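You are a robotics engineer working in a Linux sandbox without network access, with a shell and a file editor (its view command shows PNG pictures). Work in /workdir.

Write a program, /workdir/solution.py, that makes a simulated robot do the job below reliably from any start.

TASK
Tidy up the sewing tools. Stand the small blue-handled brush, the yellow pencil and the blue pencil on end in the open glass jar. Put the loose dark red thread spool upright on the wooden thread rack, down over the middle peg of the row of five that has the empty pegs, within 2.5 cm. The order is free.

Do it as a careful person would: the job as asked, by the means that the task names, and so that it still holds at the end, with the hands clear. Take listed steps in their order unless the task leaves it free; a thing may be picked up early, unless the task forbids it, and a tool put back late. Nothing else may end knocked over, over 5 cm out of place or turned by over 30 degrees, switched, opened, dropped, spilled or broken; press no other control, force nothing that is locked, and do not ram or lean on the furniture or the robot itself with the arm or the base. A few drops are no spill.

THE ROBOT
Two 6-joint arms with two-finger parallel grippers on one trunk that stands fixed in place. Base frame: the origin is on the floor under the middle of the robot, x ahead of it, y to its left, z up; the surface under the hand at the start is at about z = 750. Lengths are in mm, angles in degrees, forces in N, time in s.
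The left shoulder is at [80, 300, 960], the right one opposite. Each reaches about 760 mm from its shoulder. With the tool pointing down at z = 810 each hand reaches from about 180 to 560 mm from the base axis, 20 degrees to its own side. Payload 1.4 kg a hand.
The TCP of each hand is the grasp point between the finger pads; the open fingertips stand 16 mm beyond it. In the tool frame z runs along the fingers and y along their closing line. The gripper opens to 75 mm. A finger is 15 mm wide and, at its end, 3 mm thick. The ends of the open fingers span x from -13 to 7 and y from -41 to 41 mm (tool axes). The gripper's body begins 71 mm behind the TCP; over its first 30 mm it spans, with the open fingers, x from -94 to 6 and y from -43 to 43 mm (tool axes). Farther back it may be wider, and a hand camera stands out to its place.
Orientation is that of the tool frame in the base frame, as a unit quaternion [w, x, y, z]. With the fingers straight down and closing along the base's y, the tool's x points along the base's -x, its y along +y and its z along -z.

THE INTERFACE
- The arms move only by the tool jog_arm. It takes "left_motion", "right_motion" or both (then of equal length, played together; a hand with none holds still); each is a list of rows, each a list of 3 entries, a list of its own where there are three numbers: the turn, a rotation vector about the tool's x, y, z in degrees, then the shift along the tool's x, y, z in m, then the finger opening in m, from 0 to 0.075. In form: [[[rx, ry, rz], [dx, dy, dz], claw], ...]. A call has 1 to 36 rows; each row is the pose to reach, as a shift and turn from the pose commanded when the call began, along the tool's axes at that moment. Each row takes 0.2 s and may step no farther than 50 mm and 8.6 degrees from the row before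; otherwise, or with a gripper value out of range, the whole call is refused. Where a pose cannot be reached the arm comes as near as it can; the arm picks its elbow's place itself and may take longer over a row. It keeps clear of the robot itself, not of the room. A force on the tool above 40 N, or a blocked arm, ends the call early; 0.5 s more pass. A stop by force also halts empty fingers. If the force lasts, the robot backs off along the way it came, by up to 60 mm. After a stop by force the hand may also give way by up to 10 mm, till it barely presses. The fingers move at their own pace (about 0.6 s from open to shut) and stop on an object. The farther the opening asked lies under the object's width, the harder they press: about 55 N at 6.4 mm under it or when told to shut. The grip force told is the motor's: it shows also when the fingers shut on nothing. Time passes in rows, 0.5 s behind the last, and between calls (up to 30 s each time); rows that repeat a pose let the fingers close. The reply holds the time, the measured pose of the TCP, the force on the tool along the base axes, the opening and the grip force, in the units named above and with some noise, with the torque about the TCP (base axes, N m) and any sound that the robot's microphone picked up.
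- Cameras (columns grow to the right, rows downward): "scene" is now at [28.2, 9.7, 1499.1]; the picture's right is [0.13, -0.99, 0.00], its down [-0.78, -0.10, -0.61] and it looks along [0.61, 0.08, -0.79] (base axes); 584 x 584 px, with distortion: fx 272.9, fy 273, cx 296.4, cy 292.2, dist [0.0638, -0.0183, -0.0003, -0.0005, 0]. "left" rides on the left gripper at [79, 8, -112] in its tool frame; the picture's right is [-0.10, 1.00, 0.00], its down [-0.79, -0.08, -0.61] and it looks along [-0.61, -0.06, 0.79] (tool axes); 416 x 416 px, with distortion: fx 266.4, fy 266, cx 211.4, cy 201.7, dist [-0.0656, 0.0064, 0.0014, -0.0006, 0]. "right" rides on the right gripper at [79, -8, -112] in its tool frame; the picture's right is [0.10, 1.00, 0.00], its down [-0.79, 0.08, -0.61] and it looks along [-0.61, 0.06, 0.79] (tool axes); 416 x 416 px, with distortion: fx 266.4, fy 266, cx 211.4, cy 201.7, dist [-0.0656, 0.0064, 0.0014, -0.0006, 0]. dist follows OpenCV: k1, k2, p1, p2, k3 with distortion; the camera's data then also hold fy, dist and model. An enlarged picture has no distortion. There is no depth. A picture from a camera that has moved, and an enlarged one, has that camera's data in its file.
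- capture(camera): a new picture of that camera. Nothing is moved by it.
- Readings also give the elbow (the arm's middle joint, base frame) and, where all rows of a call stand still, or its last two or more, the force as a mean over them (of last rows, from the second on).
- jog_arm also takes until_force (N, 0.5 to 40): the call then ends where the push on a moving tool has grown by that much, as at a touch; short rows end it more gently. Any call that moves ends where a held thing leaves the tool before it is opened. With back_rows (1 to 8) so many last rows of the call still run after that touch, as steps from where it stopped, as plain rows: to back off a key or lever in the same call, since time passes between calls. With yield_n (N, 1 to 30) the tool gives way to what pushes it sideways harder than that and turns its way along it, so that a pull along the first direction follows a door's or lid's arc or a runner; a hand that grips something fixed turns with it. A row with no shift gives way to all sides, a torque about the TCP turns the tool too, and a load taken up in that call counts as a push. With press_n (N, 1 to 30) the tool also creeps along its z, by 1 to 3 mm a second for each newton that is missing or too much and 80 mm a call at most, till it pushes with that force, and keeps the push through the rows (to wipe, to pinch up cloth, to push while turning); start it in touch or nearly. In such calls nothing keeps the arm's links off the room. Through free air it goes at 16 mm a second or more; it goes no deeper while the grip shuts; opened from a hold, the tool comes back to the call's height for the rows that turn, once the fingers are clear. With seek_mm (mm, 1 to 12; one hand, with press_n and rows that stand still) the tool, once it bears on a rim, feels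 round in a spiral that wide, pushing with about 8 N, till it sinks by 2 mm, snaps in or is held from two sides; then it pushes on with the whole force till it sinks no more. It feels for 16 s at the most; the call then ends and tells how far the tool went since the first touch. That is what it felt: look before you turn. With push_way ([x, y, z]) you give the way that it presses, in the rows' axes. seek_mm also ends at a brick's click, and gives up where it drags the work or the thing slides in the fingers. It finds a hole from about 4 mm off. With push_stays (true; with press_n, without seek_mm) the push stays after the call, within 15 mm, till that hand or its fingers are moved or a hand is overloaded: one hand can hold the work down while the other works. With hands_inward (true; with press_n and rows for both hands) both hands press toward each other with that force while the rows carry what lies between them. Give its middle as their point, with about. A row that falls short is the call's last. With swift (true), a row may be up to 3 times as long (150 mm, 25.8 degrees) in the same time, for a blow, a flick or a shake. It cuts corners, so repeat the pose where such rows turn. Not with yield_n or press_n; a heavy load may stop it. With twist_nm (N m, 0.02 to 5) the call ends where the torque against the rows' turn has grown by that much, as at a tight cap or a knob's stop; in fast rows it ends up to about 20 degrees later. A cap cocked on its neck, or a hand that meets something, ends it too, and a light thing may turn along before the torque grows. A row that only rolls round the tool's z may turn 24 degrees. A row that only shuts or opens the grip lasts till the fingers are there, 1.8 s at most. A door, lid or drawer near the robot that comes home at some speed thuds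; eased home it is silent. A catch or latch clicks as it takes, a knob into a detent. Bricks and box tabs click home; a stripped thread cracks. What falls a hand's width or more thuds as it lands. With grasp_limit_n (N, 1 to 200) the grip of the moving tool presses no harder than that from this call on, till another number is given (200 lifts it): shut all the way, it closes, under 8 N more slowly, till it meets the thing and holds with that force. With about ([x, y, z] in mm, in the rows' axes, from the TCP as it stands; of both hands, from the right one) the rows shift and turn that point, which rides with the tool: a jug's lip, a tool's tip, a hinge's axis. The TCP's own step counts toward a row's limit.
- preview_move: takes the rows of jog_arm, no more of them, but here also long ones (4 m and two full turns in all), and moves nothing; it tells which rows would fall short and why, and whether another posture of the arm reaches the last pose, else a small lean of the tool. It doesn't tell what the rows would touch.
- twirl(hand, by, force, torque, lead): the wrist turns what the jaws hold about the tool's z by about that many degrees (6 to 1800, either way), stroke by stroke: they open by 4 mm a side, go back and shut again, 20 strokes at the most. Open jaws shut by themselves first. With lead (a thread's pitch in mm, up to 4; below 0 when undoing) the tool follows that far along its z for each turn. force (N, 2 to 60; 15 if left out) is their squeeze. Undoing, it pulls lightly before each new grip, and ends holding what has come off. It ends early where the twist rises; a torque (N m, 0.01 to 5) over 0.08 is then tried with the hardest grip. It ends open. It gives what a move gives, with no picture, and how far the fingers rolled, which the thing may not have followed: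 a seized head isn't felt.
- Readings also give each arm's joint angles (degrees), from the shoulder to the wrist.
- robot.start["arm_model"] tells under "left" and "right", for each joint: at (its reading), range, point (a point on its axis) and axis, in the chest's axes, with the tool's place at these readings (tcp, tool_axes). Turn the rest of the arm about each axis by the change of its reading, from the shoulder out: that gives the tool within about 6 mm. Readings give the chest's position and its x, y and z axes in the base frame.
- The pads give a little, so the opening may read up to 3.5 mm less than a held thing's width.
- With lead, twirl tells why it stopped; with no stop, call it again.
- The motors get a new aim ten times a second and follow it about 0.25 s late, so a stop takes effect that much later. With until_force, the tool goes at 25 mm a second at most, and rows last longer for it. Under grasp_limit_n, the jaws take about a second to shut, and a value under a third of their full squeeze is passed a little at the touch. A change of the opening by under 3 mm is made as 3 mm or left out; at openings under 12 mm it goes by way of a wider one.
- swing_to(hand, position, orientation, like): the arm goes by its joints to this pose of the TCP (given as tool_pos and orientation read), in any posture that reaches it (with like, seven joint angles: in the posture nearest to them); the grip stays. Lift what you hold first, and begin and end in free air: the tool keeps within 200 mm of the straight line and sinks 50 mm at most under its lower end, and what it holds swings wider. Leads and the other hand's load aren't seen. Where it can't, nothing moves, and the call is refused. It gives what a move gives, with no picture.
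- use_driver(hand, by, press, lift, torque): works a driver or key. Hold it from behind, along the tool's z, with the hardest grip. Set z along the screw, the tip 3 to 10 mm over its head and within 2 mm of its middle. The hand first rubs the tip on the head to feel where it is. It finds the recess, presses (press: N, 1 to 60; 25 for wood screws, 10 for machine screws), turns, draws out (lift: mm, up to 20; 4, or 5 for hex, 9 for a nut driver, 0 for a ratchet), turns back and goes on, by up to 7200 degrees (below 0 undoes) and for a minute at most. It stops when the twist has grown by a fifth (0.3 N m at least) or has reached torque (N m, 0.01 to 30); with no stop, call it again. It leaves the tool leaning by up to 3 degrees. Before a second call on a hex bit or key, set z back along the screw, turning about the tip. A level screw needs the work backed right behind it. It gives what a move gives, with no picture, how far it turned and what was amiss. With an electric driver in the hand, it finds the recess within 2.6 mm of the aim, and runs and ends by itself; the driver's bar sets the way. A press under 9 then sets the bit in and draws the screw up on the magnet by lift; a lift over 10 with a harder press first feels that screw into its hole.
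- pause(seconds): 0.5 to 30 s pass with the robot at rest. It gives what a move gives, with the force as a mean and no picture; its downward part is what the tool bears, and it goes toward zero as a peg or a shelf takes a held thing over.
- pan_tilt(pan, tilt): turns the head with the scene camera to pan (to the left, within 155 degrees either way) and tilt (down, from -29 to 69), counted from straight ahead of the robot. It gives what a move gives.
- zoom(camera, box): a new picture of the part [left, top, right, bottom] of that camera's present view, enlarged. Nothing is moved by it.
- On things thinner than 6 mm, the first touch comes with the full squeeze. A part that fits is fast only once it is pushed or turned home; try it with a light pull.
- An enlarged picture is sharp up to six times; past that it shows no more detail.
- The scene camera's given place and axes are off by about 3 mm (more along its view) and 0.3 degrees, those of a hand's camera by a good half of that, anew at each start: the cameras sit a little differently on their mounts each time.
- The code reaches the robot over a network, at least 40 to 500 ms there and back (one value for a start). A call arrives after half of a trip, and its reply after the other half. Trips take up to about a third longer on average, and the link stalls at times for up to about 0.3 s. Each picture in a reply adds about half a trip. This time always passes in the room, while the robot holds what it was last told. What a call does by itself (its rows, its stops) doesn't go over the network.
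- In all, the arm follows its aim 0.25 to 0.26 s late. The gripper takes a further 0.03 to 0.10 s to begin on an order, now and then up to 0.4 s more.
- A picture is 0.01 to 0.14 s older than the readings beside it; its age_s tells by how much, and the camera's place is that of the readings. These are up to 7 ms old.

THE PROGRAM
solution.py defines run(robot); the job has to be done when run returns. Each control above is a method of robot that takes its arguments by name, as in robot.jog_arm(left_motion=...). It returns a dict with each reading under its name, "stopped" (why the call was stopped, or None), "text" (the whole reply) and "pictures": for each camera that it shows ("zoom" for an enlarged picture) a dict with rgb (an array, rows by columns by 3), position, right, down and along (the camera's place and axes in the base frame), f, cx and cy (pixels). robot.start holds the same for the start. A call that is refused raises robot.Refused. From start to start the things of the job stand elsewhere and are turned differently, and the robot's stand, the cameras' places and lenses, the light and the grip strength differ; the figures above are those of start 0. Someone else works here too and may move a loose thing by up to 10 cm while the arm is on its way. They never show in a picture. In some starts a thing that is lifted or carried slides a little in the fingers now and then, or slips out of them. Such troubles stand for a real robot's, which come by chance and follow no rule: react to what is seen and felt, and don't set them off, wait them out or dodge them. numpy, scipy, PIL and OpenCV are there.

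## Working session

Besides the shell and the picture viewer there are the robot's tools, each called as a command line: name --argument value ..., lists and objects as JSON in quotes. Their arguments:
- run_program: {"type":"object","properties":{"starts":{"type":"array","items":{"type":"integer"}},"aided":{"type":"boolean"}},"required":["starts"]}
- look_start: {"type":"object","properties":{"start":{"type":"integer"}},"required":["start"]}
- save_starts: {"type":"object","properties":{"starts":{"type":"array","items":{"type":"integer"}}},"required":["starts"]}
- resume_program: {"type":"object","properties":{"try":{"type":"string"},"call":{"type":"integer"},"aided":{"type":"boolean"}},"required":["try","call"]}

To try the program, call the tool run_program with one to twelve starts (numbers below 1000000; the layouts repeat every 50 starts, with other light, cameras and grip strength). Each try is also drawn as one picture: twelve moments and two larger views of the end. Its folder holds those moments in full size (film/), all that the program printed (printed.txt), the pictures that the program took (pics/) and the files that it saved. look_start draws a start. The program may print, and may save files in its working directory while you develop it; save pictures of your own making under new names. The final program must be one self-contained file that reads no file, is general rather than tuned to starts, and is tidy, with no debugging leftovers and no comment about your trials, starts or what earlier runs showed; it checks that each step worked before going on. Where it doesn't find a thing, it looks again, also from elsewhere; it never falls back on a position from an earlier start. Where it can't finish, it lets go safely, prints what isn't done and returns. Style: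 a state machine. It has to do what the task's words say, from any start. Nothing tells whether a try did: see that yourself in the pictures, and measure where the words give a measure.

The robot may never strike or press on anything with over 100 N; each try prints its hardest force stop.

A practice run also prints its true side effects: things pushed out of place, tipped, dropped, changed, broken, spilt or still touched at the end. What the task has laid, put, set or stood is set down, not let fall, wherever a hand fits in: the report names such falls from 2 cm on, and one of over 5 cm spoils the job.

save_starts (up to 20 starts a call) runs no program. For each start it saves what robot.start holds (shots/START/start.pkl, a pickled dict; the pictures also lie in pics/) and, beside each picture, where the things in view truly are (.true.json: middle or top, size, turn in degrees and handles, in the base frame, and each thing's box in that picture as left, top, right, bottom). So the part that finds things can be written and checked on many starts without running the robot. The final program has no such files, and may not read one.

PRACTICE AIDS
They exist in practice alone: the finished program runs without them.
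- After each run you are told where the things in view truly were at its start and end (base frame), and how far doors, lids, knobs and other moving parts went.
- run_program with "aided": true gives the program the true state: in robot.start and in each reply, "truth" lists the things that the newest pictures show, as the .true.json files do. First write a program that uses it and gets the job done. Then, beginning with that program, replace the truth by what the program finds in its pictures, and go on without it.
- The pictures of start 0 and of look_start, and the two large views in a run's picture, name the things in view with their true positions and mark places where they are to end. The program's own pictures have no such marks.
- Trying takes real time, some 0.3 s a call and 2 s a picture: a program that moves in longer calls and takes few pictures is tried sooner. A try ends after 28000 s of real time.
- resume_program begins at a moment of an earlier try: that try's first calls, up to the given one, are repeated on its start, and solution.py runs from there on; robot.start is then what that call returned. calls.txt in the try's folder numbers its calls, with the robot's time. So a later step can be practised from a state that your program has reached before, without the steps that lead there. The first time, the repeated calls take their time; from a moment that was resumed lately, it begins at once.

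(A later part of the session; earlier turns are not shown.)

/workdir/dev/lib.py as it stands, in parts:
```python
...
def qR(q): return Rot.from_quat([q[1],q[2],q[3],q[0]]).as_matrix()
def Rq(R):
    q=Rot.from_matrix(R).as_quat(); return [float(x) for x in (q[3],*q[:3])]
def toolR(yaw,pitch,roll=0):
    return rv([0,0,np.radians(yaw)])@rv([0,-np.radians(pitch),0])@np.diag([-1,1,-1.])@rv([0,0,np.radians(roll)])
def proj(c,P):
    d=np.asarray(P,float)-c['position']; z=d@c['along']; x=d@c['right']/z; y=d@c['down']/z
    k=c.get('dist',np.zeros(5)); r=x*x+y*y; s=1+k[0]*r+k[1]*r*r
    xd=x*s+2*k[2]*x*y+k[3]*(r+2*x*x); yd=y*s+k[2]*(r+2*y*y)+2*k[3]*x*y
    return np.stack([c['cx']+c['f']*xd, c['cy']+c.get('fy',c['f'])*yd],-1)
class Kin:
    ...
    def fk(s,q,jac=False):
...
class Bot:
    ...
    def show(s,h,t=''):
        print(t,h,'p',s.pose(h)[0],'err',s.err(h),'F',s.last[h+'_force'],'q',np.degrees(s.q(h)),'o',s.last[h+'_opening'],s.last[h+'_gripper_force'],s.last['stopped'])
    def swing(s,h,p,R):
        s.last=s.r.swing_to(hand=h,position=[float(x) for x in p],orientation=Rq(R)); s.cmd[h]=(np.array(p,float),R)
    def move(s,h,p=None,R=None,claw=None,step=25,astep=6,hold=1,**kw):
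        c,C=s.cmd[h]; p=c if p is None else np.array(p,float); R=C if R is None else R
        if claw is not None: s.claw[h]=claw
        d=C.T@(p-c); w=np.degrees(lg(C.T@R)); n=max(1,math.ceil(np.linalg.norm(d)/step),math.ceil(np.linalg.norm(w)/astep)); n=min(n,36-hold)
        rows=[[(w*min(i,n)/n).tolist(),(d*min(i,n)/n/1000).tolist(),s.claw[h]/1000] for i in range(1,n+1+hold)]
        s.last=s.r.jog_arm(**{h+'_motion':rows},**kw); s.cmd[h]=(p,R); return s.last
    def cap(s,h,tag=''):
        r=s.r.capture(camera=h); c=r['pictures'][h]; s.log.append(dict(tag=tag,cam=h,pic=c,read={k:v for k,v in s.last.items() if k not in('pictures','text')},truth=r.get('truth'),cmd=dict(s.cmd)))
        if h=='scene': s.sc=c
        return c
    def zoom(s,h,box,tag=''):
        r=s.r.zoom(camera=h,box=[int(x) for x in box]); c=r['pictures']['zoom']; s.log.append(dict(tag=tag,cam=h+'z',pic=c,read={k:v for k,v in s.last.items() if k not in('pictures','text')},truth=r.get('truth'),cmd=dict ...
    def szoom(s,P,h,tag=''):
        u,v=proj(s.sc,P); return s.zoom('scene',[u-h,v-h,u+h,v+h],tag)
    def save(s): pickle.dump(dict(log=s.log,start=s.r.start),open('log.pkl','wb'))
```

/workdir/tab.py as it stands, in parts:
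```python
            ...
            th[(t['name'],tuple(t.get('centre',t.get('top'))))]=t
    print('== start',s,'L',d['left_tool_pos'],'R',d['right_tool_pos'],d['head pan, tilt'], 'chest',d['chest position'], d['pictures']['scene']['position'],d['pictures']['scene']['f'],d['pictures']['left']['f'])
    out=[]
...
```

View /workdir/m.png

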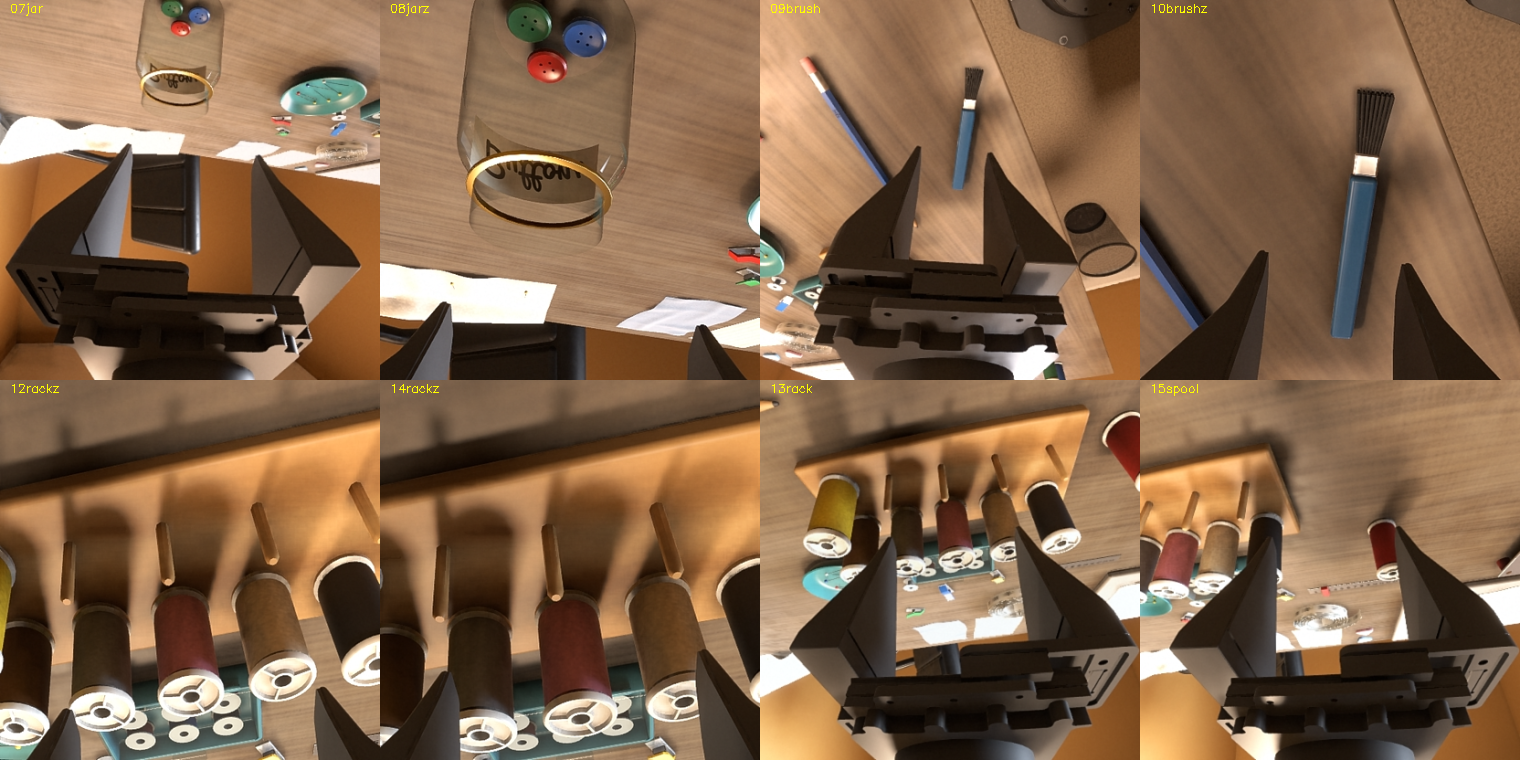

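```bash
cd /workdir; cat > dev/findpose.py <<'E'
import sys; sys.path.insert(0,'/workdir/dev')
from lib import *
st=pickle.load(open('shots/0/start.pkl','rb')); K=Kin(st['arm_model']['right'],np.array([0,0,960.])); C=np.array([26,0,1495.])
rng=np.random.default_rng(0); best={}
for i in range(60000):
    q=np.radians([rng.uniform(-20,45),rng.uniform(0,70),rng.uniform(45,130),rng.uniform(-70,75),rng.uniform(10,170),rng.uniform(-110,110)])
    p,R=K.fk(q); m=p-R[:,2]*80
    if not(930<p[2]<1150 and 350<p[0]<650 and -300<p[1]<100) or (p+R@[79,0,-112])[2]<900 or m[2]<930: continue
    v=(C-m)/np.linalg.norm(C-m)
    for n,s in[('side',abs(v@R[:,1])),('front',abs(v@R[:,0]))]:
        if s>best.get(n,[0])[0]: best[n]=(s,np.degrees(q),p,Rq(R),v@R)
for k,v in best.items(): print(k,v)
pickle.dump(best,open('dev/poses.pkl','wb'))
E
python3 dev/findpose.py
cat > solution.py <<'E'
import sys; sys.path.insert(0,'/workdir/dev')
from lib import *
def run(robot):
    sys.stdout=open('out.txt','w')
    b=Bot(robot); P=pickle.load(open('/workdir/dev/poses.pkl','rb'))
    b.swing('left',[250,500,1000],toolR(40,10))
    robot.pan_tilt(pan=0,tilt=55)
    b.cap('scene'); h='right'
    for name,(s,q,p,Q,_) in P.items():
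        R=qR(Q); b.swing(h,p,R); b.move(h,claw=30,hold=4); b.show(h); b.szoom(p-R[:,2]*110-R[:,0]*20,75,name); b.szoom(p-R[:,2]*30,35,name+'2')
    b.swing(h,[400,-300,900],toolR(0,0))
    for o in [75,40,8]:
        b.move(h,claw=o,hold=5); b.cap(h,f'o{o}')
    b.zoom(h,[110,100,310,300],'oz')
    b.save(); sys.stdout.flush()
E
```

```text
side (np.float64(0.9999858461716875), array([ -5.53,  44.24,  72.5 , -11.33,  16.89,  22.55]), array([ 614.84, -188.88, 1025.21]), [0.4113066609535931, -0.19511178818556543, 0.7074871558506768, 0.5405739034327844], array([0.01, 1.  , 0.  ]))
front (np.float64(0.9999312677380033), array([ 13.95,  19.74, 115.76,  10.09,  20.29, -89.41]), array([434.67, -61.92, 932.88]), [-0.5260614941716827, 0.7198173273108793, -0.35342177007439635, -0.28322318423879], array([-1.  ,  0.01, -0.01]))
```

run_program --starts '[0]'

```text
start 0: the program ran to its end; ended at 20 s after 19 calls; force stops 0; side effects: none; picture: runs/007_start0/film.png
truly, at the start (base frame, mm): lint brush middle [394.0, 13.0, 753.0], turned -124.0 degrees; button jar middle [644.0, -186.0, 796.0], turned 91.0 degrees; pencil middle [473.0, -5.0, 754.0], turned 82.0 degrees; pencil middle [564.0, -149.0, 754.0], turned -76.0 degrees; thread spool middle [550.0, 310.0, 778.0], turned 90.0 degrees; free thread peg top [548.0, 170.0, 762.0], turned -90.0 degrees; thread spool middle [592.0, 250.0, 790.0], turned 129.0 degrees; thread spool middle [592.0, 210.0, 790.0], turned 46.0 degrees; thread stand middle [570.0, 170.0, 773.0], turned -90.0 degrees; thread spool middle [592.0, 170.0, 790.0], turned -161.0 degrees; thread spool middle [592.0, 130.0, 790.0], turned -27.0 degrees; thread spool middle [548.0, 90.0, 790.0], turned -61.0 degrees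; button middle [637.0, -198.0, 756.0], turned 85.0 degrees; button middle [637.0, -174.0, 756.0], turned 89.0 degrees; thread spool middle [592.0, 90.0, 790.0], turned -136.0 degrees; button middle [658.0, -186.0, 756.0], turned 35.0 degrees
truly, at the end (base frame, mm): lint brush middle [394.0, 13.0, 753.0], turned -124.0 degrees; button jar middle [644.0, -186.0, 796.0], turned 91.0 degrees; pencil middle [473.0, -5.0, 754.0], turned 82.0 degrees; pencil middle [564.0, -149.0, 754.0], turned -76.0 degrees; thread spool middle [550.0, 310.0, 778.0], turned 90.0 degrees; free thread peg top [548.0, 170.0, 762.0], turned -90.0 degrees; button middle [637.0, -198.0, 756.0], turned 85.0 degrees; thread spool middle [470.0, 550.0, 778.0], turned 90.0 degrees; button middle [658.0, -186.0, 756.0], turned 35.0 degrees; remote button two middle [659.0, -484.0, 766.0], slid to -0.0 (shut 0.0, open 2.0); thread spool middle [470.0, 650.0, 778.0], turned 90.0 degrees; remote button one middle [673.0, -473.0, 766.0], slid to -0.0 (shut 0.0, open 2.0); remote next button middle [670.0, -498.0, 766.0], slid to -0.0 (shut 0.0, open 2.0); remote control middle [675.0, -490.0, 759.0], turned -142.0 degrees; remote back button middle [684.0, -487.0, 766.0], slid to -0.0 (shut 0.0, open 2.0); remote ok button middle [694.0, -514.0, 766.0], slid to -0.0 (shut 0.0, open 2.0)
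truly, parts that move: red clip jaw turns from 0 (shut) to 32 (open) degrees: -0 at the start, -0 to -0 on the way, -0 at the end; handwheel turns from 0 (shut) to 360 (open) degrees: 0 at the start, 0 to 0 on the way, 0 at the end; remote button two slides from 0 (shut) to 2 (open) mm: -0 at the start, -0 to -0 on the way, -0 at the end; remote next button slides from 0 (shut) to 2 (open) mm: -0 at the start, -0 to -0 on the way, -0 at the end; remote ok button slides from 0 (shut) to 2 (open) mm: -0 at the start, -0 to -0 on the way, -0 at the end; remote power button slides from 0 (shut) to 2 (open) mm: -0 at the start, -0 to -0 on the way, -0 at the end; remote button one slides from 0 (shut) to 2 (open) mm: -0 at the start, -0 to -0 on the way, -0 at the end; remote back button slides from 0 (shut) to 2 (open) mm: -0 at the start, -0 to -0 on the way, -0 at the end
```

```bash
cd /workdir/runs/007_start0; python3 - <<'E'
import sys; sys.path.insert(0,'/workdir/dev')
from lib import *
L=pickle.load(open('log.pkl','rb'))['log']; T={e['tag']:e for e in L}
def rect(e,ax,lim,s):
    p=np.array(e['read']['right_tool_pos']); R=qR(e['read']['right_orientation'])
    a,z=np.meshgrid(np.arange(lim[0],lim[1],1/s),np.arange(lim[2],lim[3],1/s))
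    P=p+a[...,None]*R[:,ax]+z[...,None]*R[:,2]+(0 if ax==0 else -20*R[:,0]); uv=proj(e['pic'],P).astype(np.float32)
    im=cv2.remap(e['pic']['rgb'],uv[...,0],uv[...,1],cv2.INTER_CUBIC)[...,::-1]; im=(255*(im/255)**.6).astype(np.uint8).copy()
    for v in range(-300,301,20):
        c=(0,0,255) if v==0 else (0,200,0)
        x=int((v-lim[0])*s); y=int((v-lim[2])*s); o=im.copy()
        cv2.line(o,(x,0),(x,2000),c,1); cv2.line(o,(0,y),(2000,y),c,1); im=cv2.addWeighted(im,.65,o,.35,0)
        cv2.putText(im,str(v),(x+1,10),0,.3,(255,0,0)); cv2.putText(im,str(v),(0,y-1),0,.3,(255,0,0))
    return im
A=rect(T['side'],0,(-120,110,-280,30),2.2); B=rect(T['front'],1,(-100,100,-280,30),2.2)
C=np.vstack([cv2.resize(T[k]['pic']['rgb'][...,::-1],(341,341)) for k in('o40','o8')])[:A.shape[0]]
cv2.imwrite('/workdir/m.png',np.hstack([A[:682],B[:682],C]))
E
```

```text
(no output)
```

View /workdir/m.png

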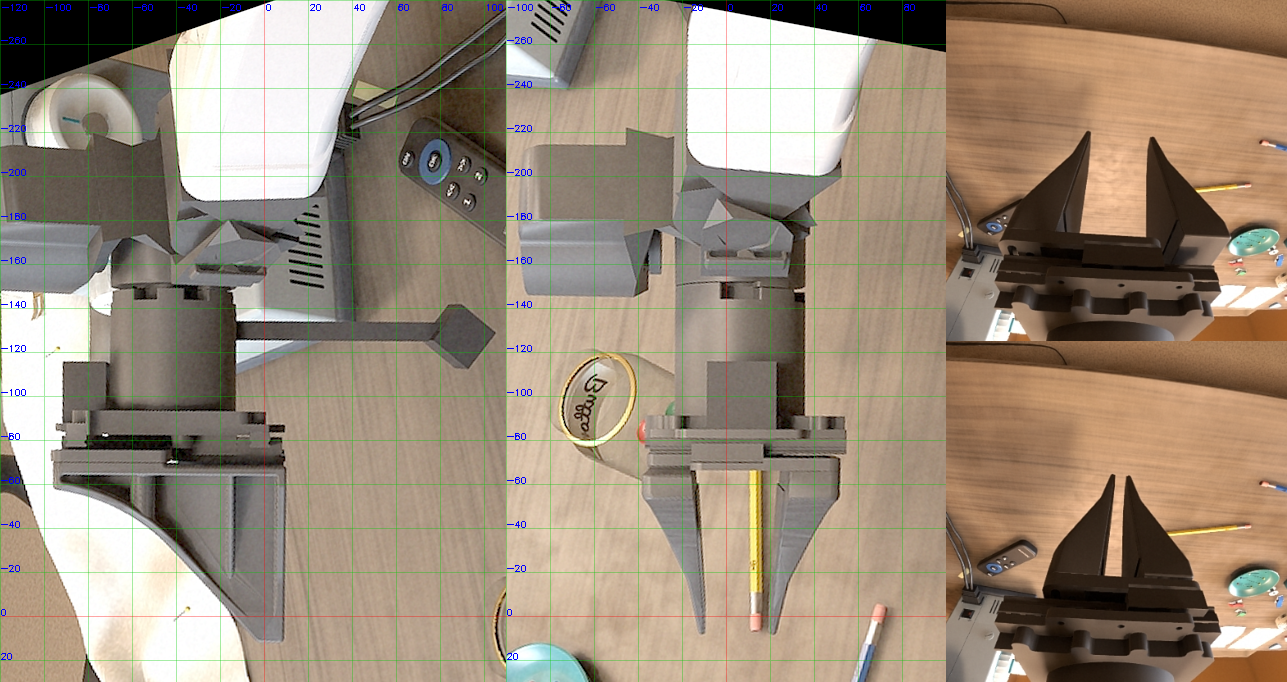

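```bash
mkdir -p /workdir/src; cd /workdir; cat > src/a_base.py <<'E'
"""Tidy up the sewing tools: brush and pencils into the jar, the loose spool onto its peg.

The scene camera maps the table. Each arm then finds its true pose by matching the wood grain
in its hand camera against that map. A state machine (class Job) takes the things one by one,
looks again before every grasp and every insertion, and checks each step before it goes on.

Lengths are in mm. Angles are in radians in the arithmetic and in degrees where so named.
A pose is a 4 x 4 matrix in the base frame.
"""
import itertools
import math
from dataclasses import dataclass

import cv2
import numpy as np
from scipy.spatial.transform import Rotation

TABLE = 750.0
UP = np.array([0.0, 0.0, 1.0])
DEG = math.pi / 180


# --------------------------------------------------------------------------------- geometry

def unit(v):
    v = np.asarray(v, float)
    return v / np.maximum(np.linalg.norm(v, axis=-1, keepdims=True), 1e-9)


def turn(vector):
    return cv2.Rodrigues(np.asarray(vector, float))[0]


def pose(position=(0, 0, 0), axes=None):
    matrix = np.eye(4)
    matrix[:3, 3] = position
    if axes is not None:
        matrix[:3, :3] = axes
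    return matrix


def inverse(matrix):
    return pose(-matrix[:3, :3].T @ matrix[:3, 3], matrix[:3, :3].T)


def carry(matrix, points):
    return np.asarray(points, float) @ matrix[:3, :3].T + matrix[:3, 3]


def shifted(matrix, shift):
    return pose(shift) @ matrix


def nudge(six):
    """A small pose change from three shifts and a rotation vector."""
    return pose(six[:3], turn(six[3:]))


def heading(angle):
    return np.array([math.cos(angle), math.sin(angle), 0.0])


def bearing(vector):
    return math.atan2(vector[1], vector[0])


def level(point, z):
    return np.array([point[0], point[1], z], float)


def tool_axes(yaw, pitch):
    """Fingers down at pitch 0; more pitch points them toward yaw and lowers the hand camera."""
    return turn(UP * yaw) @ turn([0, -pitch, 0]) @ np.diag([-1.0, 1.0, -1.0])


def circle(radius, count, z=0.0):
    angles = np.arange(count) * 2 * math.pi / count
    return np.stack([radius * np.cos(angles), radius * np.sin(angles), np.full(count, z)], 1)


def robust_fit(residual, start, mean, covariance, scales):
    """Gauss-Newton with a Gaussian prior and Cauchy weights; gives the fit and its covariance."""
    prior = np.linalg.inv(covariance)
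    steps = np.diag(1e-3 * np.sqrt(np.diag(covariance)))
    x = np.array(start, float)
    information = prior
    for scale in scales:
        r = residual(x)
        slope = np.stack([(residual(x + step) - r) / step.sum() for step in steps], 1)
        weight = 1 / (1 + (r / scale) ** 2)
        information = prior + slope.T @ (weight[:, None] * slope)
        x -= np.linalg.solve(information, slope.T @ (weight * r) + prior @ (x - mean))
    return x, np.linalg.inv(information)


# --------------------------------------------------------------------------------- pictures

def camera_pose(picture):
    u, _, v = np.linalg.svd(np.stack([picture[k] for k in ("right", "down", "along")], 1))
    return pose(picture["position"], u @ v)


class View:
    """A picture together with the pose of its camera."""

    def __init__(self, picture, placed):
        self.picture = picture
        self.pose = placed
        self.rgb = np.asarray(picture["rgb"], np.float32)
        self.focal = np.array([picture["f"], picture.get("fy", picture["f"])], float)
        self.middle = np.array([picture["cx"], picture["cy"]], float)
        self.dist = np.asarray(picture.get("dist", np.zeros(5)), float)
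        self.size = np.array(self.rgb.shape[1::-1])

    @property
    def eye(self):
        return self.pose[:3, 3]

    def project(self, points):
        """Pixels of points; those behind or far beside the camera land outside the picture."""
        local = (np.asarray(points, float) - self.eye) @ self.pose[:3, :3]
        depth = np.maximum(local[..., 2], 1e-3)
        x, y = local[..., 0] / depth, local[..., 1] / depth
        k1, k2, p1, p2, k3 = self.dist
        r2 = np.minimum(x * x + y * y, 3.0)
        radial = 1 + r2 * (k1 + r2 * (k2 + r2 * k3))
        x, y = np.clip(x, -9, 9), np.clip(y, -9, 9)
        bent = np.stack([x * radial + 2 * p1 * x * y + p2 * (r2 + 2 * x * x),
                         y * radial + 2 * p2 * x * y + p1 * (r2 + 2 * y * y)], -1)
        return bent * self.focal + self.middle

    def local_rays(self, pixels):
        flat = (np.asarray(pixels, float).reshape(-1, 1, 2) - self.middle) / self.focal
        flat = cv2.undistortPoints(flat, np.eye(3), self.dist)[:, 0]
        return np.c_[flat, np.ones(len(flat))]

    def margin(self, pixels):
        """How far inside the picture these pixels lie."""
        return np.minimum(pixels, self.size - 1 - pixels).min(-1)

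    def sample(self, pixels, image=None):
        image = self.rgb if image is None else image
        grid = np.asarray(pixels, np.float32)
        return cv2.remap(image, grid[..., 0], grid[..., 1], cv2.INTER_LINEAR,
                         borderMode=cv2.BORDER_REPLICATE)


def meet_level(eye, rays, z):
    return eye + rays * ((z - eye[2]) / rays[..., 2:])


class Sheet:
    """Pictures laid onto a plane at 1 mm a cell: rows along its x, columns along its y."""

    def __init__(self, views, plane, rows, columns):
        self.plane = plane
        self.corner = np.array([rows[0], columns[0]], float)
        cells = np.stack(np.meshgrid(np.arange(rows[1] - rows[0]),
                                     np.arange(columns[1] - columns[0]), indexing="ij"), -1)
        self.points = self.place(cells)
        total = np.zeros(self.points.shape, np.float32)
        weights = np.zeros(self.points.shape[:2], np.float32)
        for view in views:
            pixels = view.project(self.points)
            weight = np.clip(view.margin(pixels) - 2, 0, 60).astype(np.float32)
            total += view.sample(pixels) * weight[..., None]
            weights += weight
        self.seen = weights > 0
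        self.rgb = total / np.maximum(weights, 1e-6)[..., None]

    @classmethod
    def around(cls, views, middle, radius):
        reach = (-int(radius), int(radius) + 1)
        return cls(views, pose(middle), reach, reach)

    def place(self, cells):
        flat = np.asarray(cells, float) + self.corner
        return flat @ self.plane[:3, :2].T + self.plane[:3, 3]

    def cell(self, points):
        return carry(inverse(self.plane), points)[..., :2] - self.corner

    def at(self, image, points):
        """The nearest cells' values; zero off the sheet."""
        cells = np.rint(self.cell(points)).astype(int)
        inside = ((cells >= 0) & (cells < image.shape[:2])).all(-1)
        cells = cells * inside[..., None]
        return image[cells[..., 0], cells[..., 1]] * inside


def blur(image, sigma):
    return cv2.GaussianBlur(np.asarray(image, np.float32), (0, 0), sigma)


def disc(radius):
    return cv2.getStructuringElement(cv2.MORPH_ELLIPSE, (2 * radius + 1, 2 * radius + 1))


def shrink(mask, radius):
    return cv2.erode(mask.astype(np.uint8), disc(radius)) > 0


def grow(mask, radius):
    return cv2.dilate(mask.astype(np.uint8), disc(radius)) > 0


def tones(rgb):
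    """Log brightness, log red over green and log green over blue."""
    logs = np.log(np.asarray(rgb, np.float32) + 8)
    return np.stack([logs.mean(-1), logs[..., 0] - logs[..., 1], logs[..., 1] - logs[..., 2]], -1)


# -------------------------------------------------------------------------------------- arms

class Kinematics:
    """A six-joint arm: base turn, three pitches in one plane, a side tilt and a roll."""

    JOINTS = [0, 1, 3, 4, 5, 6]
    DOWN = np.diag([-1.0, 1.0, -1.0])

    def __init__(self, model, chest):
        at = np.radians(model["at"])[self.JOINTS]
        points = np.array(model["point"])[self.JOINTS] + chest
        self.limits = np.radians(model["range"])[self.JOINTS]
        self.sense = math.copysign(1.0, model["axis"][0][2])
        self.base = level(points[0], points[1][2])
        local = (points - self.base) @ turn(UP * self.sense * at[0])
        upper, fore = local[2] - local[1], local[3] - local[2]
        self.shoulder = local[1][0]
        self.upper, self.fore = np.linalg.norm(upper), np.linalg.norm(fore)
        self.crook = at[1] + at[2] - math.atan2(fore[0], fore[2])
        self.wrist = (local[4] - local[3]) @ self.link(at[1:4].sum())
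        self.tool = np.zeros(3)
        self.tool = np.array(model["tool_axes"]) @ (model["tcp"] + chest - self.forward(at)[:3, 3])

    @staticmethod
    def link(pitch):
        return np.array([math.sin(pitch), 0.0, math.cos(pitch)])

    def chain(self, q):
        """Shoulder, elbow, wrist and wrist cross, and the tool's axes."""
        swing = turn(UP * self.sense * q[0])
        pitch = q[1] + q[2] + q[3]
        links = np.array([[self.shoulder, 0, 0], self.upper * self.link(q[1]),
                          self.fore * self.link(q[1] + q[2] - self.crook),
                          self.wrist * self.link(pitch)])
        axes = (swing @ turn([0, pitch - math.pi, 0])
                @ turn([self.sense * (math.pi / 2 - q[4]), 0, 0])
                @ turn(-UP * self.sense * q[5]) @ self.DOWN)
        return self.base + np.cumsum(links, 0) @ swing.T, axes

    def forward(self, q):
        points, axes = self.chain(q)
        return pose(points[3] + axes @ self.tool, axes)

    def solve(self, target):
        """Joint angles for a pose, or None where it is out of reach. Limits are not applied."""
        cross = carry(target, -self.tool) - self.base
        swing = bearing(cross)
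        m = turn(-UP * swing) @ target[:3, :3] @ self.DOWN
        pitch = math.atan2(m[0, 2], m[2, 2]) + math.pi
        tilt = math.asin(np.clip(-m[1, 2], -1, 1))
        roll = math.atan2(m[1, 0], m[1, 1])
        wrist = (np.array([math.hypot(cross[0], cross[1]) - self.shoulder, 0, cross[2]])
                 - self.wrist * self.link(pitch))
        cosine = (wrist @ wrist - self.upper ** 2 - self.fore ** 2) / (2 * self.upper * self.fore)
        if abs(cosine) >= 1:
            return None
        bend = math.acos(cosine)
        first = math.atan2(wrist[0], wrist[2]) - math.atan2(self.fore * math.sin(bend),
                                                            self.upper + self.fore * cosine)
        second = bend + self.crook
        return np.array([self.sense * swing, first, second, pitch - first - second,
                         math.pi / 2 - self.sense * tilt, -self.sense * roll])

    def loads(self, q):
        """Rough gravity torques (N m) on the shoulder, elbow, wrist pitch and wrist tilt."""
        points, axes = self.chain(q)
        hand = points[3] + axes @ [0, 0, 50]
        masses = np.array([1.5, 1.0, 0.4, 1.0])
        middles = np.array([points[:2].mean(0), points[1:3].mean(0), points[2], hand])
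        out = heading(self.sense * q[0])
        torques = [masses[k:] @ ((middles[k:] - points[k]) @ out) for k in range(3)]
        across = (hand - points[3]) @ np.cross(UP, out)
        torques.append(-self.sense * math.cos(q[1] + q[2] + q[3]) * across * masses[3])
        return np.array(torques) * 9.81e-3

    def room(self, q):
        """Degrees that the tightest joint has left; a nearly straight elbow counts as a limit."""
        if q is None:
            return -math.inf
        spare = np.minimum(q - self.limits[:, 0], self.limits[:, 1] - q) / DEG
        return min(spare.min(), (q[2] - self.crook) / DEG - 20, spare[4] - 15)


class Calibration:
    """A Kalman filter over the errors of the scene camera's place and of both arms' readings."""

    SCENE = slice(0, 6)
    OFFSET, SLACK, FLEX, MOUNT = slice(0, 6), slice(6, 12), slice(12, 16), slice(16, 22)
    ARM = {"left": slice(6, 28), "right": slice(28, 50)}
    SLACK_SPREAD = 0.15 * DEG

    def __init__(self):
        flex = np.array([0.03, 0.08, 0.5, 0.5]) * DEG
        arm_mean = np.r_[np.zeros(12), flex, np.zeros(6)]
        arm_spread = np.r_[[1.5 * DEG] * 6, [self.SLACK_SPREAD] * 6, flex + 0.02 * DEG,
                           [2.0] * 3, [0.2 * DEG] * 3]
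        self.state = np.r_[np.zeros(6), arm_mean, arm_mean]
        self.covariance = np.diag(np.r_[3, 3, 4, [0.3 * DEG] * 3, arm_spread, arm_spread] ** 2)

    def scene_pose(self, told, state=None):
        return told @ nudge((self.state if state is None else state)[self.SCENE])

    def joint_error(self, arm, q, state=None):
        own = (self.state if state is None else state)[self.ARM[arm.side]]
        return own[self.OFFSET] + own[self.SLACK] + np.r_[0, own[self.FLEX] * arm.kin.loads(q), 0]

    def hand_camera(self, arm, q, state=None):
        own = (self.state if state is None else state)[self.ARM[arm.side]]
        tool = arm.kin.forward(q + self.joint_error(arm, q, state))
        return tool @ arm.mount @ nudge(own[self.MOUNT])

    def forget_slack(self, side, travelled):
        """The part of the error that belongs to one posture fades as the arm moves on."""
        keep = math.exp(-travelled / (30 * DEG))
        index = np.arange(len(self.state))[self.ARM[side]][self.SLACK]
        self.state[index] *= keep
        self.covariance[index, :] *= keep
        self.covariance[:, index] *= keep
        self.covariance[index, index] += (1 - keep ** 2) * self.SLACK_SPREAD ** 2


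class Arm:
    """Moves one arm in true coordinates, leading each joint by the width of its friction."""

    FRICTION = np.array([0.2, 0.78, 0.43, 0.3, 0.3, 0.28]) * DEG
    MAX_ROWS = 36

    def __init__(self, robot, side, calibration):
        start = robot.start
        self.robot, self.side, self.calibration = robot, side, calibration
        self.kin = Kinematics(start["arm_model"][side], np.array(start["chest position"]))
        self.reply = start
        self.mount = inverse(self.read_pose()) @ camera_pose(start["pictures"][side])
        self.aim = self.q
        self.claw = 75.0
        self.in_step = True

    def read_pose(self):
        w, x, y, z = self.reply[self.side + "_orientation"]
        return pose(self.reply[self.side + "_tool_pos"],
                    Rotation.from_quat([x, y, z, w]).as_matrix())

    @property
    def q(self):
        q = self.kin.solve(self.read_pose())
        return np.radians(self.reply[self.side + "_joint angles"])[self.kin.JOINTS] if q is None else q

    @property
    def opening(self):
        return self.reply[self.side + "_opening"]

    def pose_at(self, q):
        return self.kin.forward(q + self.calibration.joint_error(self, q))

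    @property
    def pose(self):
        return self.pose_at(self.q)

    def solve(self, target):
        """The joint readings at which the tool truly stands at target, or None."""
        true = self.kin.solve(target)
        if true is None:
            return None
        q = true - self.calibration.joint_error(self, true)
        return true - self.calibration.joint_error(self, q)

    def play(self, aims, **options):
        """Send joint aims as rows. False where the robot ended the call early."""
        for first in range(0, len(aims), self.MAX_ROWS):
            part = aims[first:first + self.MAX_ROWS]
            back = inverse(self.kin.forward(self.aim))
            steps = [back @ self.kin.forward(aim) for aim in part]
            rows = [[Rotation.from_matrix(step[:3, :3]).as_rotvec(degrees=True).tolist(),
                     (step[:3, 3] / 1000).tolist(), self.claw / 1000] for step in steps]
            self.reply = self.robot.jog_arm(**{self.side + "_motion": rows}, **options)
            self.aim = part[-1]
            if self.reply["stopped"]:
                self.take_up()
                return False
        return True

    def take_up(self):
        """After a stop the commanded pose is unknown: make it the pose that is read."""
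        here = self.read_pose()
        x, y, z, w = Rotation.from_matrix(here[:3, :3]).as_quat().tolist()
        self.aim = self.q
        try:
            self.reply = self.robot.swing_to(hand=self.side, position=here[:3, 3].tolist(),
                                             orientation=[w, x, y, z])
        except self.robot.Refused:
            pass

    def follow(self, path, speed=150.0):
        """Go through joint waypoints from the present posture, at about speed mm/s at most."""
        path = np.array([self.q, *path])
        poses = [self.kin.forward(q) for q in path]
        effort = [max(np.linalg.norm(b[:3, 3] - a[:3, 3]), 280 * np.abs(q1 - q0).max(),
                      330 * np.linalg.norm(cv2.Rodrigues(a[:3, :3].T @ b[:3, :3])[0]), 1e-3)
                  for a, b, q0, q1 in zip(poses, poses[1:], path, path[1:])]
        marks = np.r_[0, np.cumsum(effort)]
        count = math.ceil(marks[-1] / (0.2 * speed) * math.pi / 2)
        eased = marks[-1] * (1 - np.cos(np.arange(1, count + 1) * math.pi / count)) / 2
        wanted = np.stack([np.interp(eased, marks, joint) for joint in path.T], 1)
        lead = np.clip(self.aim - path[0], -self.FRICTION, self.FRICTION)
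        aims = []
        for before, q in zip([path[0], *wanted], wanted):
            lead = np.clip(lead + 6 * (q - before), -self.FRICTION, self.FRICTION)
            aims.append(q + lead)
        return self.play(aims + aims[-1:])

    def line(self, target, start=None):
        """Joint waypoints along the straight way to target, or None where it can't be gone."""
        start = self.pose if start is None else start
        shift = target[:3, 3] - start[:3, 3]
        twist = Rotation.from_matrix(target[:3, :3] @ start[:3, :3].T).as_rotvec()
        count = math.ceil(max(np.linalg.norm(shift) / 12, np.linalg.norm(twist) / (4 * DEG), 1))
        path = [self.solve(pose(start[:3, 3] + t * shift, turn(t * twist) @ start[:3, :3]))
                for t in np.arange(1, count + 1) / count]
        return None if any(q is None for q in path) else path

    def glide(self, target, speed=100.0):
        path = self.line(target)
        return path is not None and self.follow(path, speed)

    def settle(self, target, within, point=(0, 0, 0), tries=5):
        """In free air, work the friction out until a point of the tool is that near its place."""
        goal = self.solve(target)
        for _ in range(tries):
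            if goal is None or self.miss(target, point) <= within:
                break
            q = self.q
            way = np.sign(goal - q)
            lead = way * np.clip(way * (self.aim - q), 0.7 * self.FRICTION, 2.5 * self.FRICTION)
            aim = np.where(np.abs(goal - q) > 0.03 * DEG, goal + lead, self.aim)
            if not self.play([aim, aim]):
                return False
        return self.miss(target, point) <= within

    def miss(self, target, point=(0, 0, 0)):
        return np.linalg.norm(carry(self.pose, point) - carry(target, point))

    def grip(self, opening, **options):
        rows = 2 + math.ceil(abs(opening - self.opening) / 20)
        self.claw = float(opening)
        return self.play([self.aim] * rows, **options)


E
cat > src/b_sight.py <<'E'
# ------------------------------------------------------------------------------- the cameras

class Sight:
    """Takes pictures, keeps the map of the table and calibrates the arms against it."""

    MAP_ROWS, MAP_COLUMNS = (220, 840), (-520, 520)
    MAP_SPOTS = [(x, y, TABLE) for x in (400, 660) for y in (-390, -130, 130, 390)]

    def __init__(self, robot, calibration):
        self.robot, self.calibration = robot, calibration
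        self.whole = robot.start["pictures"]["scene"]
        self.map = self.map_grain = self.map_bare = None
        self.wood = {}
        self.last_posture = {}

    def aim_head(self, pan=0.0, tilt=55.0):
        self.robot.pan_tilt(pan=pan, tilt=tilt)
        self.whole = self.robot.capture(camera="scene")["pictures"]["scene"]

    def placed(self, picture):
        return View(picture, self.calibration.scene_pose(camera_pose(picture)))

    def zoom(self, camera, whole, point, radius):
        half = whole.focal[0] * radius / np.linalg.norm(point - whole.eye)
        half = int(min(half, whole.size.min() / 2 - 1))
        u, v = np.clip(np.rint(whole.project(point)), half, whole.size - 1 - half).astype(int).tolist()
        reply = self.robot.zoom(camera=camera, box=[u - half, v - half, u + half, v + half])
        return reply["pictures"]["zoom"]

    def scene(self, point, radius=180):
        """An enlarged scene picture round a point."""
        return self.placed(self.zoom("scene", self.placed(self.whole), np.array(point, float), radius))

    def survey(self):
        return [self.scene(spot) for spot in self.MAP_SPOTS]

    def make_map(self, views):
        as_told = [View(view.picture, camera_pose(view.picture)) for view in views]
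        self.map = Sheet(as_told, pose(UP * TABLE), self.MAP_ROWS, self.MAP_COLUMNS)
        self.map_eye = as_told[0].pose
        tone = tones(blur(self.map.rgb, 1.2))
        x, y = self.map.points[..., 0], self.map.points[..., 1]
        self.wood["scene"] = np.median(tone[self.map.seen & (abs(x - 470) < 110) & (abs(y) < 350)], 0)
        self.map_bare = self.map.seen & self.woodlike(tone, self.wood["scene"])
        self.map_grain = self.grain(self.map.rgb, shrink(self.map_bare, 2))

    @staticmethod
    def woodlike(tone, wood):
        light, red, green = np.moveaxis(tone - wood, -1, 0)
        return (light > -0.65) & (light < 0.5) & (abs(red) < 0.09) & (abs(green) < 0.11)

    @staticmethod
    def grain(rgb, valid):
        """The fine texture of the valid cells, brought to an even contrast."""
        weight = valid.astype(np.float32)

        def smooth(image, sigma):
            return blur(image * weight, sigma) / np.maximum(blur(weight, sigma), 1e-3)

        light = tones(rgb)[..., 0]
        fine = np.clip(smooth(light, 1.2) - smooth(light, 6), -0.06, 0.06)
        return fine / np.sqrt(smooth(fine * fine, 10) + 1e-5) * weight

    def hand(self, arm):
        """A picture of the hand's camera, and whether the table's grain confirmed its pose."""
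        picture = self.robot.capture(camera=arm.side)["pictures"][arm.side]
        q = self.posture(arm, picture)
        matched = self.align(arm, picture, q)
        return View(picture, self.calibration.hand_camera(arm, q)), matched

    def closer(self, arm, view, point, radius):
        """An enlarged hand picture round a point, from where view was taken."""
        picture = self.zoom(arm.side, view, np.array(point, float), radius)
        return View(picture, self.calibration.hand_camera(arm, self.posture(arm, picture)))

    @staticmethod
    def posture(arm, picture):
        q = arm.kin.solve(camera_pose(picture) @ inverse(arm.mount))
        return arm.q if q is None else q

    def align(self, arm, picture, q):
        cal = self.calibration
        first = arm.side not in self.last_posture
        if not first:
            cal.forget_slack(arm.side, np.linalg.norm(q - self.last_posture[arm.side]) + 0.2 * DEG)
            self.last_posture[arm.side] = q
        for twist in (0, 3, -3, 6, -6) if first else (0,):
            state = cal.state.copy()
            state[cal.ARM[arm.side].start + 5] += twist * DEG
            passes = [(42, 28), (12, 22), (5, 20)] if first else [(14, 24), (5, 20)]
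            fit = self.fit_grain(arm, picture, q, state, passes)
            if fit is not None:
                cal.state, cal.covariance = fit
                self.last_posture[arm.side] = q
                return True
        return False

    def fit_grain(self, arm, picture, q, state, passes):
        cal = self.calibration
        for reach, half in passes:
            view = View(picture, cal.hand_camera(arm, q, state))
            scene = cal.scene_pose(self.map_eye, state)
            found = self.match_grain(arm.side, view, scene, reach, half)
            if len(found[0]) < 12:
                return None
            hand_rays, scene_rays, sharpness = found

            def residual(x):
                ends = [meet_level(eye[:3, 3], rays @ eye[:3, :3].T, TABLE)[:, :2]
                        for eye, rays in ((cal.hand_camera(arm, q, x), hand_rays),
                                          (cal.scene_pose(self.map_eye, x), scene_rays))]
                return np.einsum("nij,nj->ni", sharpness, ends[0] - ends[1]).ravel()

            scales = np.geomspace(reach / 3, 0.6, 8 if reach > 20 else 4)
            state, covariance = robust_fit(residual, state, cal.state, cal.covariance, scales)
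        agreeing = np.abs(residual(state)).reshape(-1, 2).max(1) < 0.7
        return (state, covariance) if agreeing.sum() >= 20 and agreeing.mean() > 0.6 else None

    def match_grain(self, side, view, scene, reach, half):
        """Patches of bare table found in both the hand picture and the map, as pairs of rays."""
        def map_rays(points):
            return (points - self.map_eye[:3, 3]) @ self.map_eye[:3, :3]

        points = meet_level(scene[:3, 3], map_rays(self.map.points) @ scene[:3, :3].T, TABLE)
        pixels = view.project(points)
        near = np.linalg.norm(points - view.eye, axis=-1) < min(380, 3.2 * (view.eye[2] - TABLE))
        valid = self.map_bare & near & (view.margin(pixels) > 3) & (pixels[..., 1] < 0.7 * view.size[1])
        clear = valid & (pixels[..., 1] < 0.38 * view.size[1])
        pairs = []
        if clear.sum() > 2000:
            rgb = view.sample(pixels)
            tone = tones(blur(rgb, 1.2))
            wood = np.median(tone[clear], 0)
            self.wood.setdefault(side, wood)
            valid = shrink(valid & self.woodlike(tone, wood), 2)
            texture = self.grain(rgb, valid)
            cover = cv2.blur(valid.astype(np.float32), (2 * half + 1, 2 * half + 1))
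            edge = reach + half
            spots = np.argwhere((valid & (cover > 0.7))[edge:-edge:12, edge:-edge:12]) * 12 + edge
            for i, j in spots:
                peak = self.best_shift(self.map_grain[i - edge:i + edge + 1, j - edge:j + edge + 1],
                                       texture[i - half:i + half + 1, j - half:j + half + 1])
                if peak is not None:
                    pairs.append((pixels[i, j], self.map.place([i, j] + peak[0] - reach), peak[1]))
        if not pairs:
            return [], [], []
        pixels, places, sharpness = (np.array(column) for column in zip(*pairs))
        return view.local_rays(pixels), map_rays(places), sharpness

    @staticmethod
    def best_shift(region, patch):
        """Where patch fits region best, and a matrix that weighs a miss by the peak's sharpness."""
        score = cv2.matchTemplate(region, patch, cv2.TM_CCOEFF_NORMED)
        i, j = np.unravel_index(score.argmax(), score.shape)
        if score[i, j] < 0.45 or min(i, j) == 0 or max(i, j) == len(score) - 1:
            return None
        s = score[i - 1:i + 2, j - 1:j + 2].astype(float)
        mixed = (s[0, 2] + s[2, 0] - s[0, 0] - s[2, 2]) / 4
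        bend = np.array([[2 * s[1, 1] - s[0, 1] - s[2, 1], mixed], [mixed, 2 * s[1, 1] - s[1, 0] - s[1, 2]]])
        values, vectors = np.linalg.eigh(bend)
        if values[0] < 1e-4:
            return None
        offset = np.linalg.solve(bend, [(s[2, 1] - s[0, 1]) / 2, (s[1, 2] - s[1, 0]) / 2])
        return [i, j] + np.clip(offset, -1, 1), (vectors * np.sqrt(values / values[1])).T


E
cat > dev/rec.py <<'E'
import pickle, sys, time, numpy as np
class Rec:
    """wraps robot, records all calls"""
    def __init__(s,robot):
        s._r=robot; s.start=robot.start; s.Refused=robot.Refused; s.calls=[]; s.tag=''
    def __getattr__(s,n):
        f=getattr(s._r,n)
        def g(**k):
            r=f(**k); s.calls.append(dict(name=n,args=k,reply=r,tag=s.tag)); return r
        return g
    def save(s): pickle.dump(dict(start=s.start,calls=s.calls),open('rec.pkl','wb'))
class Replay:
    """serves recorded replies in order"""
    class Refused(Exception): pass
    def __init__(s,run):
        d=pickle.load(open(run+'/rec.pkl','rb')); s.start=d['start']; s.calls=d['calls']; s.i=0; s.tag=''
    def __getattr__(s,n):
        def g(**k):
            while s.calls[s.i]['name']!=n: s.i+=1
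            s.i+=1; return s.calls[s.i-1]['reply']
        return g
    def pics(s,tag=None):
        return [(c['tag'],c['args']['camera'],list(c['reply']['pictures'].values())[0]) for c in s.calls if c['name'] in('capture','zoom') and (tag is None or c['tag']==tag)]
    def save(s): pass
E
cat > dev/collect.py <<'E'
sys.path.insert(0,'/workdir/dev')
from rec import *
np.set_printoptions(precision=2,suppress=True,linewidth=200)
def run(robot):
    if not isinstance(robot,Replay): sys.stdout=open('out.txt','w'); robot=Rec(robot)
    try: main(robot)
    finally: robot.save(); sys.stdout.flush()
def main(robot):
    cal=Calibration(); arms={s:Arm(robot,s,cal) for s in('left','right')}; S=Sight(robot,cal)
    def go(a,T):
        q0=a.q; q=a.solve(T); assert a.kin.room(q)>0,(T,q)
        a.follow([q0+(q-q0)*t for t in np.linspace(.1,1,10)])
    def park(a): go(a,pose([230,-470*a.kin.sense,1000],tool_axes(-a.kin.sense*45*DEG,10*DEG)))
    for a in arms.values(): park(a)
    S.aim_head(); robot.tag='map'; S.make_map(S.survey())
    for side,a in arms.items():
        m=a.kin.sense
        for x,y,z,yaw,pitch in [(420,-260,880,0,0),(430,-200,880,70,-15),(420,-300,880,-60,-15),(480,-280,890,20,35),(400,-150,870,20,-10),(520,-250,900,45,50),(380,-250,870,0,-20)]:
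            robot.tag='cal'; T=pose([x,y*m,z],tool_axes(yaw*m*DEG,pitch*DEG))
            if a.kin.room(a.solve(T))<3: print('skip',x,y,z); continue
            go(a,T); m0=a.miss(T); n=len(robot.calls); a.settle(T,.4); m1=a.miss(T); n=len(robot.calls)-n
            t=time.time(); before=a.pose; v,ok=S.hand(a); d=inverse(before)@a.pose; e=inverse(a.read_pose())@a.pose
            print(side,ok,'miss %.1f %.1f n%d'%(m0,m1,n),'update',d[:3,3],cv2.Rodrigues(d[:3,:3])[0].ravel()/DEG,'total %.1f mm %.1f deg'%(np.linalg.norm(e[:3,3]),np.linalg.norm(cv2.Rodrigues(e[:3,:3])[0])/DEG),'t%.1f'%(time.time()-t))
        o=cal.state[cal.ARM[side]]; print(' off',o[:6]/DEG,'flex',o[12:16]/DEG,'mount',o[16:19],o[19:]/DEG,'scene',cal.state[:3],cal.state[3:6]/DEG)
        park(a)
E
cat > dev/build.sh <<'E'
#!/bin/bash
# build.sh extra...: solution.py = src/*.py + extra
cd /workdir; cat src/*.py > solution.py
if [ -n "$1" ]; then echo "import sys" >> solution.py; cat "$@" >> solution.py; fi
python3 -c "import ast;ast.parse(open('/workdir/solution.py').read())"
E
chmod +x dev/build.sh; dev/build.sh dev/collect.py; python3 - <<'E'
import sys; sys.path.insert(0,'/workdir'); sys.path.insert(0,'/workdir/dev')
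from solution import *
import lib
for s in (0,1,17):
  st=pickle.load(open(f'/workdir/shots/{s}/start.pkl','rb'))
  for h in('left','right'):
    K=Kinematics(st['arm_model'][h],np.array(st['chest position'])); K0=lib.Kin(st['arm_model'][h],np.array(st['chest position']))
    q=np.radians([20,30,70,40,60,50]); T=K.forward(q); p,R,J,P=K0.fk(q,True)
    print(h,K.upper.round(1),K.fore.round(1),round(K.crook/DEG,2),K.wrist.round(1),K.tool,T[:3,3]-p,abs(T[:3,:3]-R).max().round(4),abs(K.solve(T)-q).max().round(6),K.loads(q),J[3:,4]@np.cross(p+R@[-44,0,-117]-P[4],[0,0,-9.81e-3]))
E
```

```text
left 264.0 252.3 13.76 74.0 [ 44.01   0.04 166.31] [ 0.    0.   -0.07] 0.0001 0.0 [9.51 5.43 0.74 0.19] 0.18547324053822573
right 264.0 252.2 13.77 74.0 [ 43.99   0.02 166.32] [-0.04 -0.01 -0.01] 0.0001 0.0 [9.51 5.43 0.74 0.19] 0.18502714005725832
left 264.0 252.2 13.74 74.0 [ 44.02  -0.02 166.31] [ 0.01  0.02 -0.01] 0.0001 0.0 [9.51 5.43 0.74 0.19] 0.18532751435663103
right 264.0 252.2 13.76 74.0 [ 43.91   0.03 166.28] [ 0.05 -0.04  0.08] 0.0001 0.0 [9.51 5.43 0.74 0.19] 0.18528561698103402
left 264.0 252.2 13.75 73.9 [ 43.95  -0.07 166.32] [-0.01  0.02  0.12] 0.0001 0.0 [9.51 5.43 0.74 0.19] 0.18488019074844783
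right 264.0 252.3 13.75 73.9 [ 43.97  -0.02 166.36] [-0.03 -0.    0.02] 0.0001 0.0 [9.51 5.43 0.74 0.19] 0.1847820624204042
```

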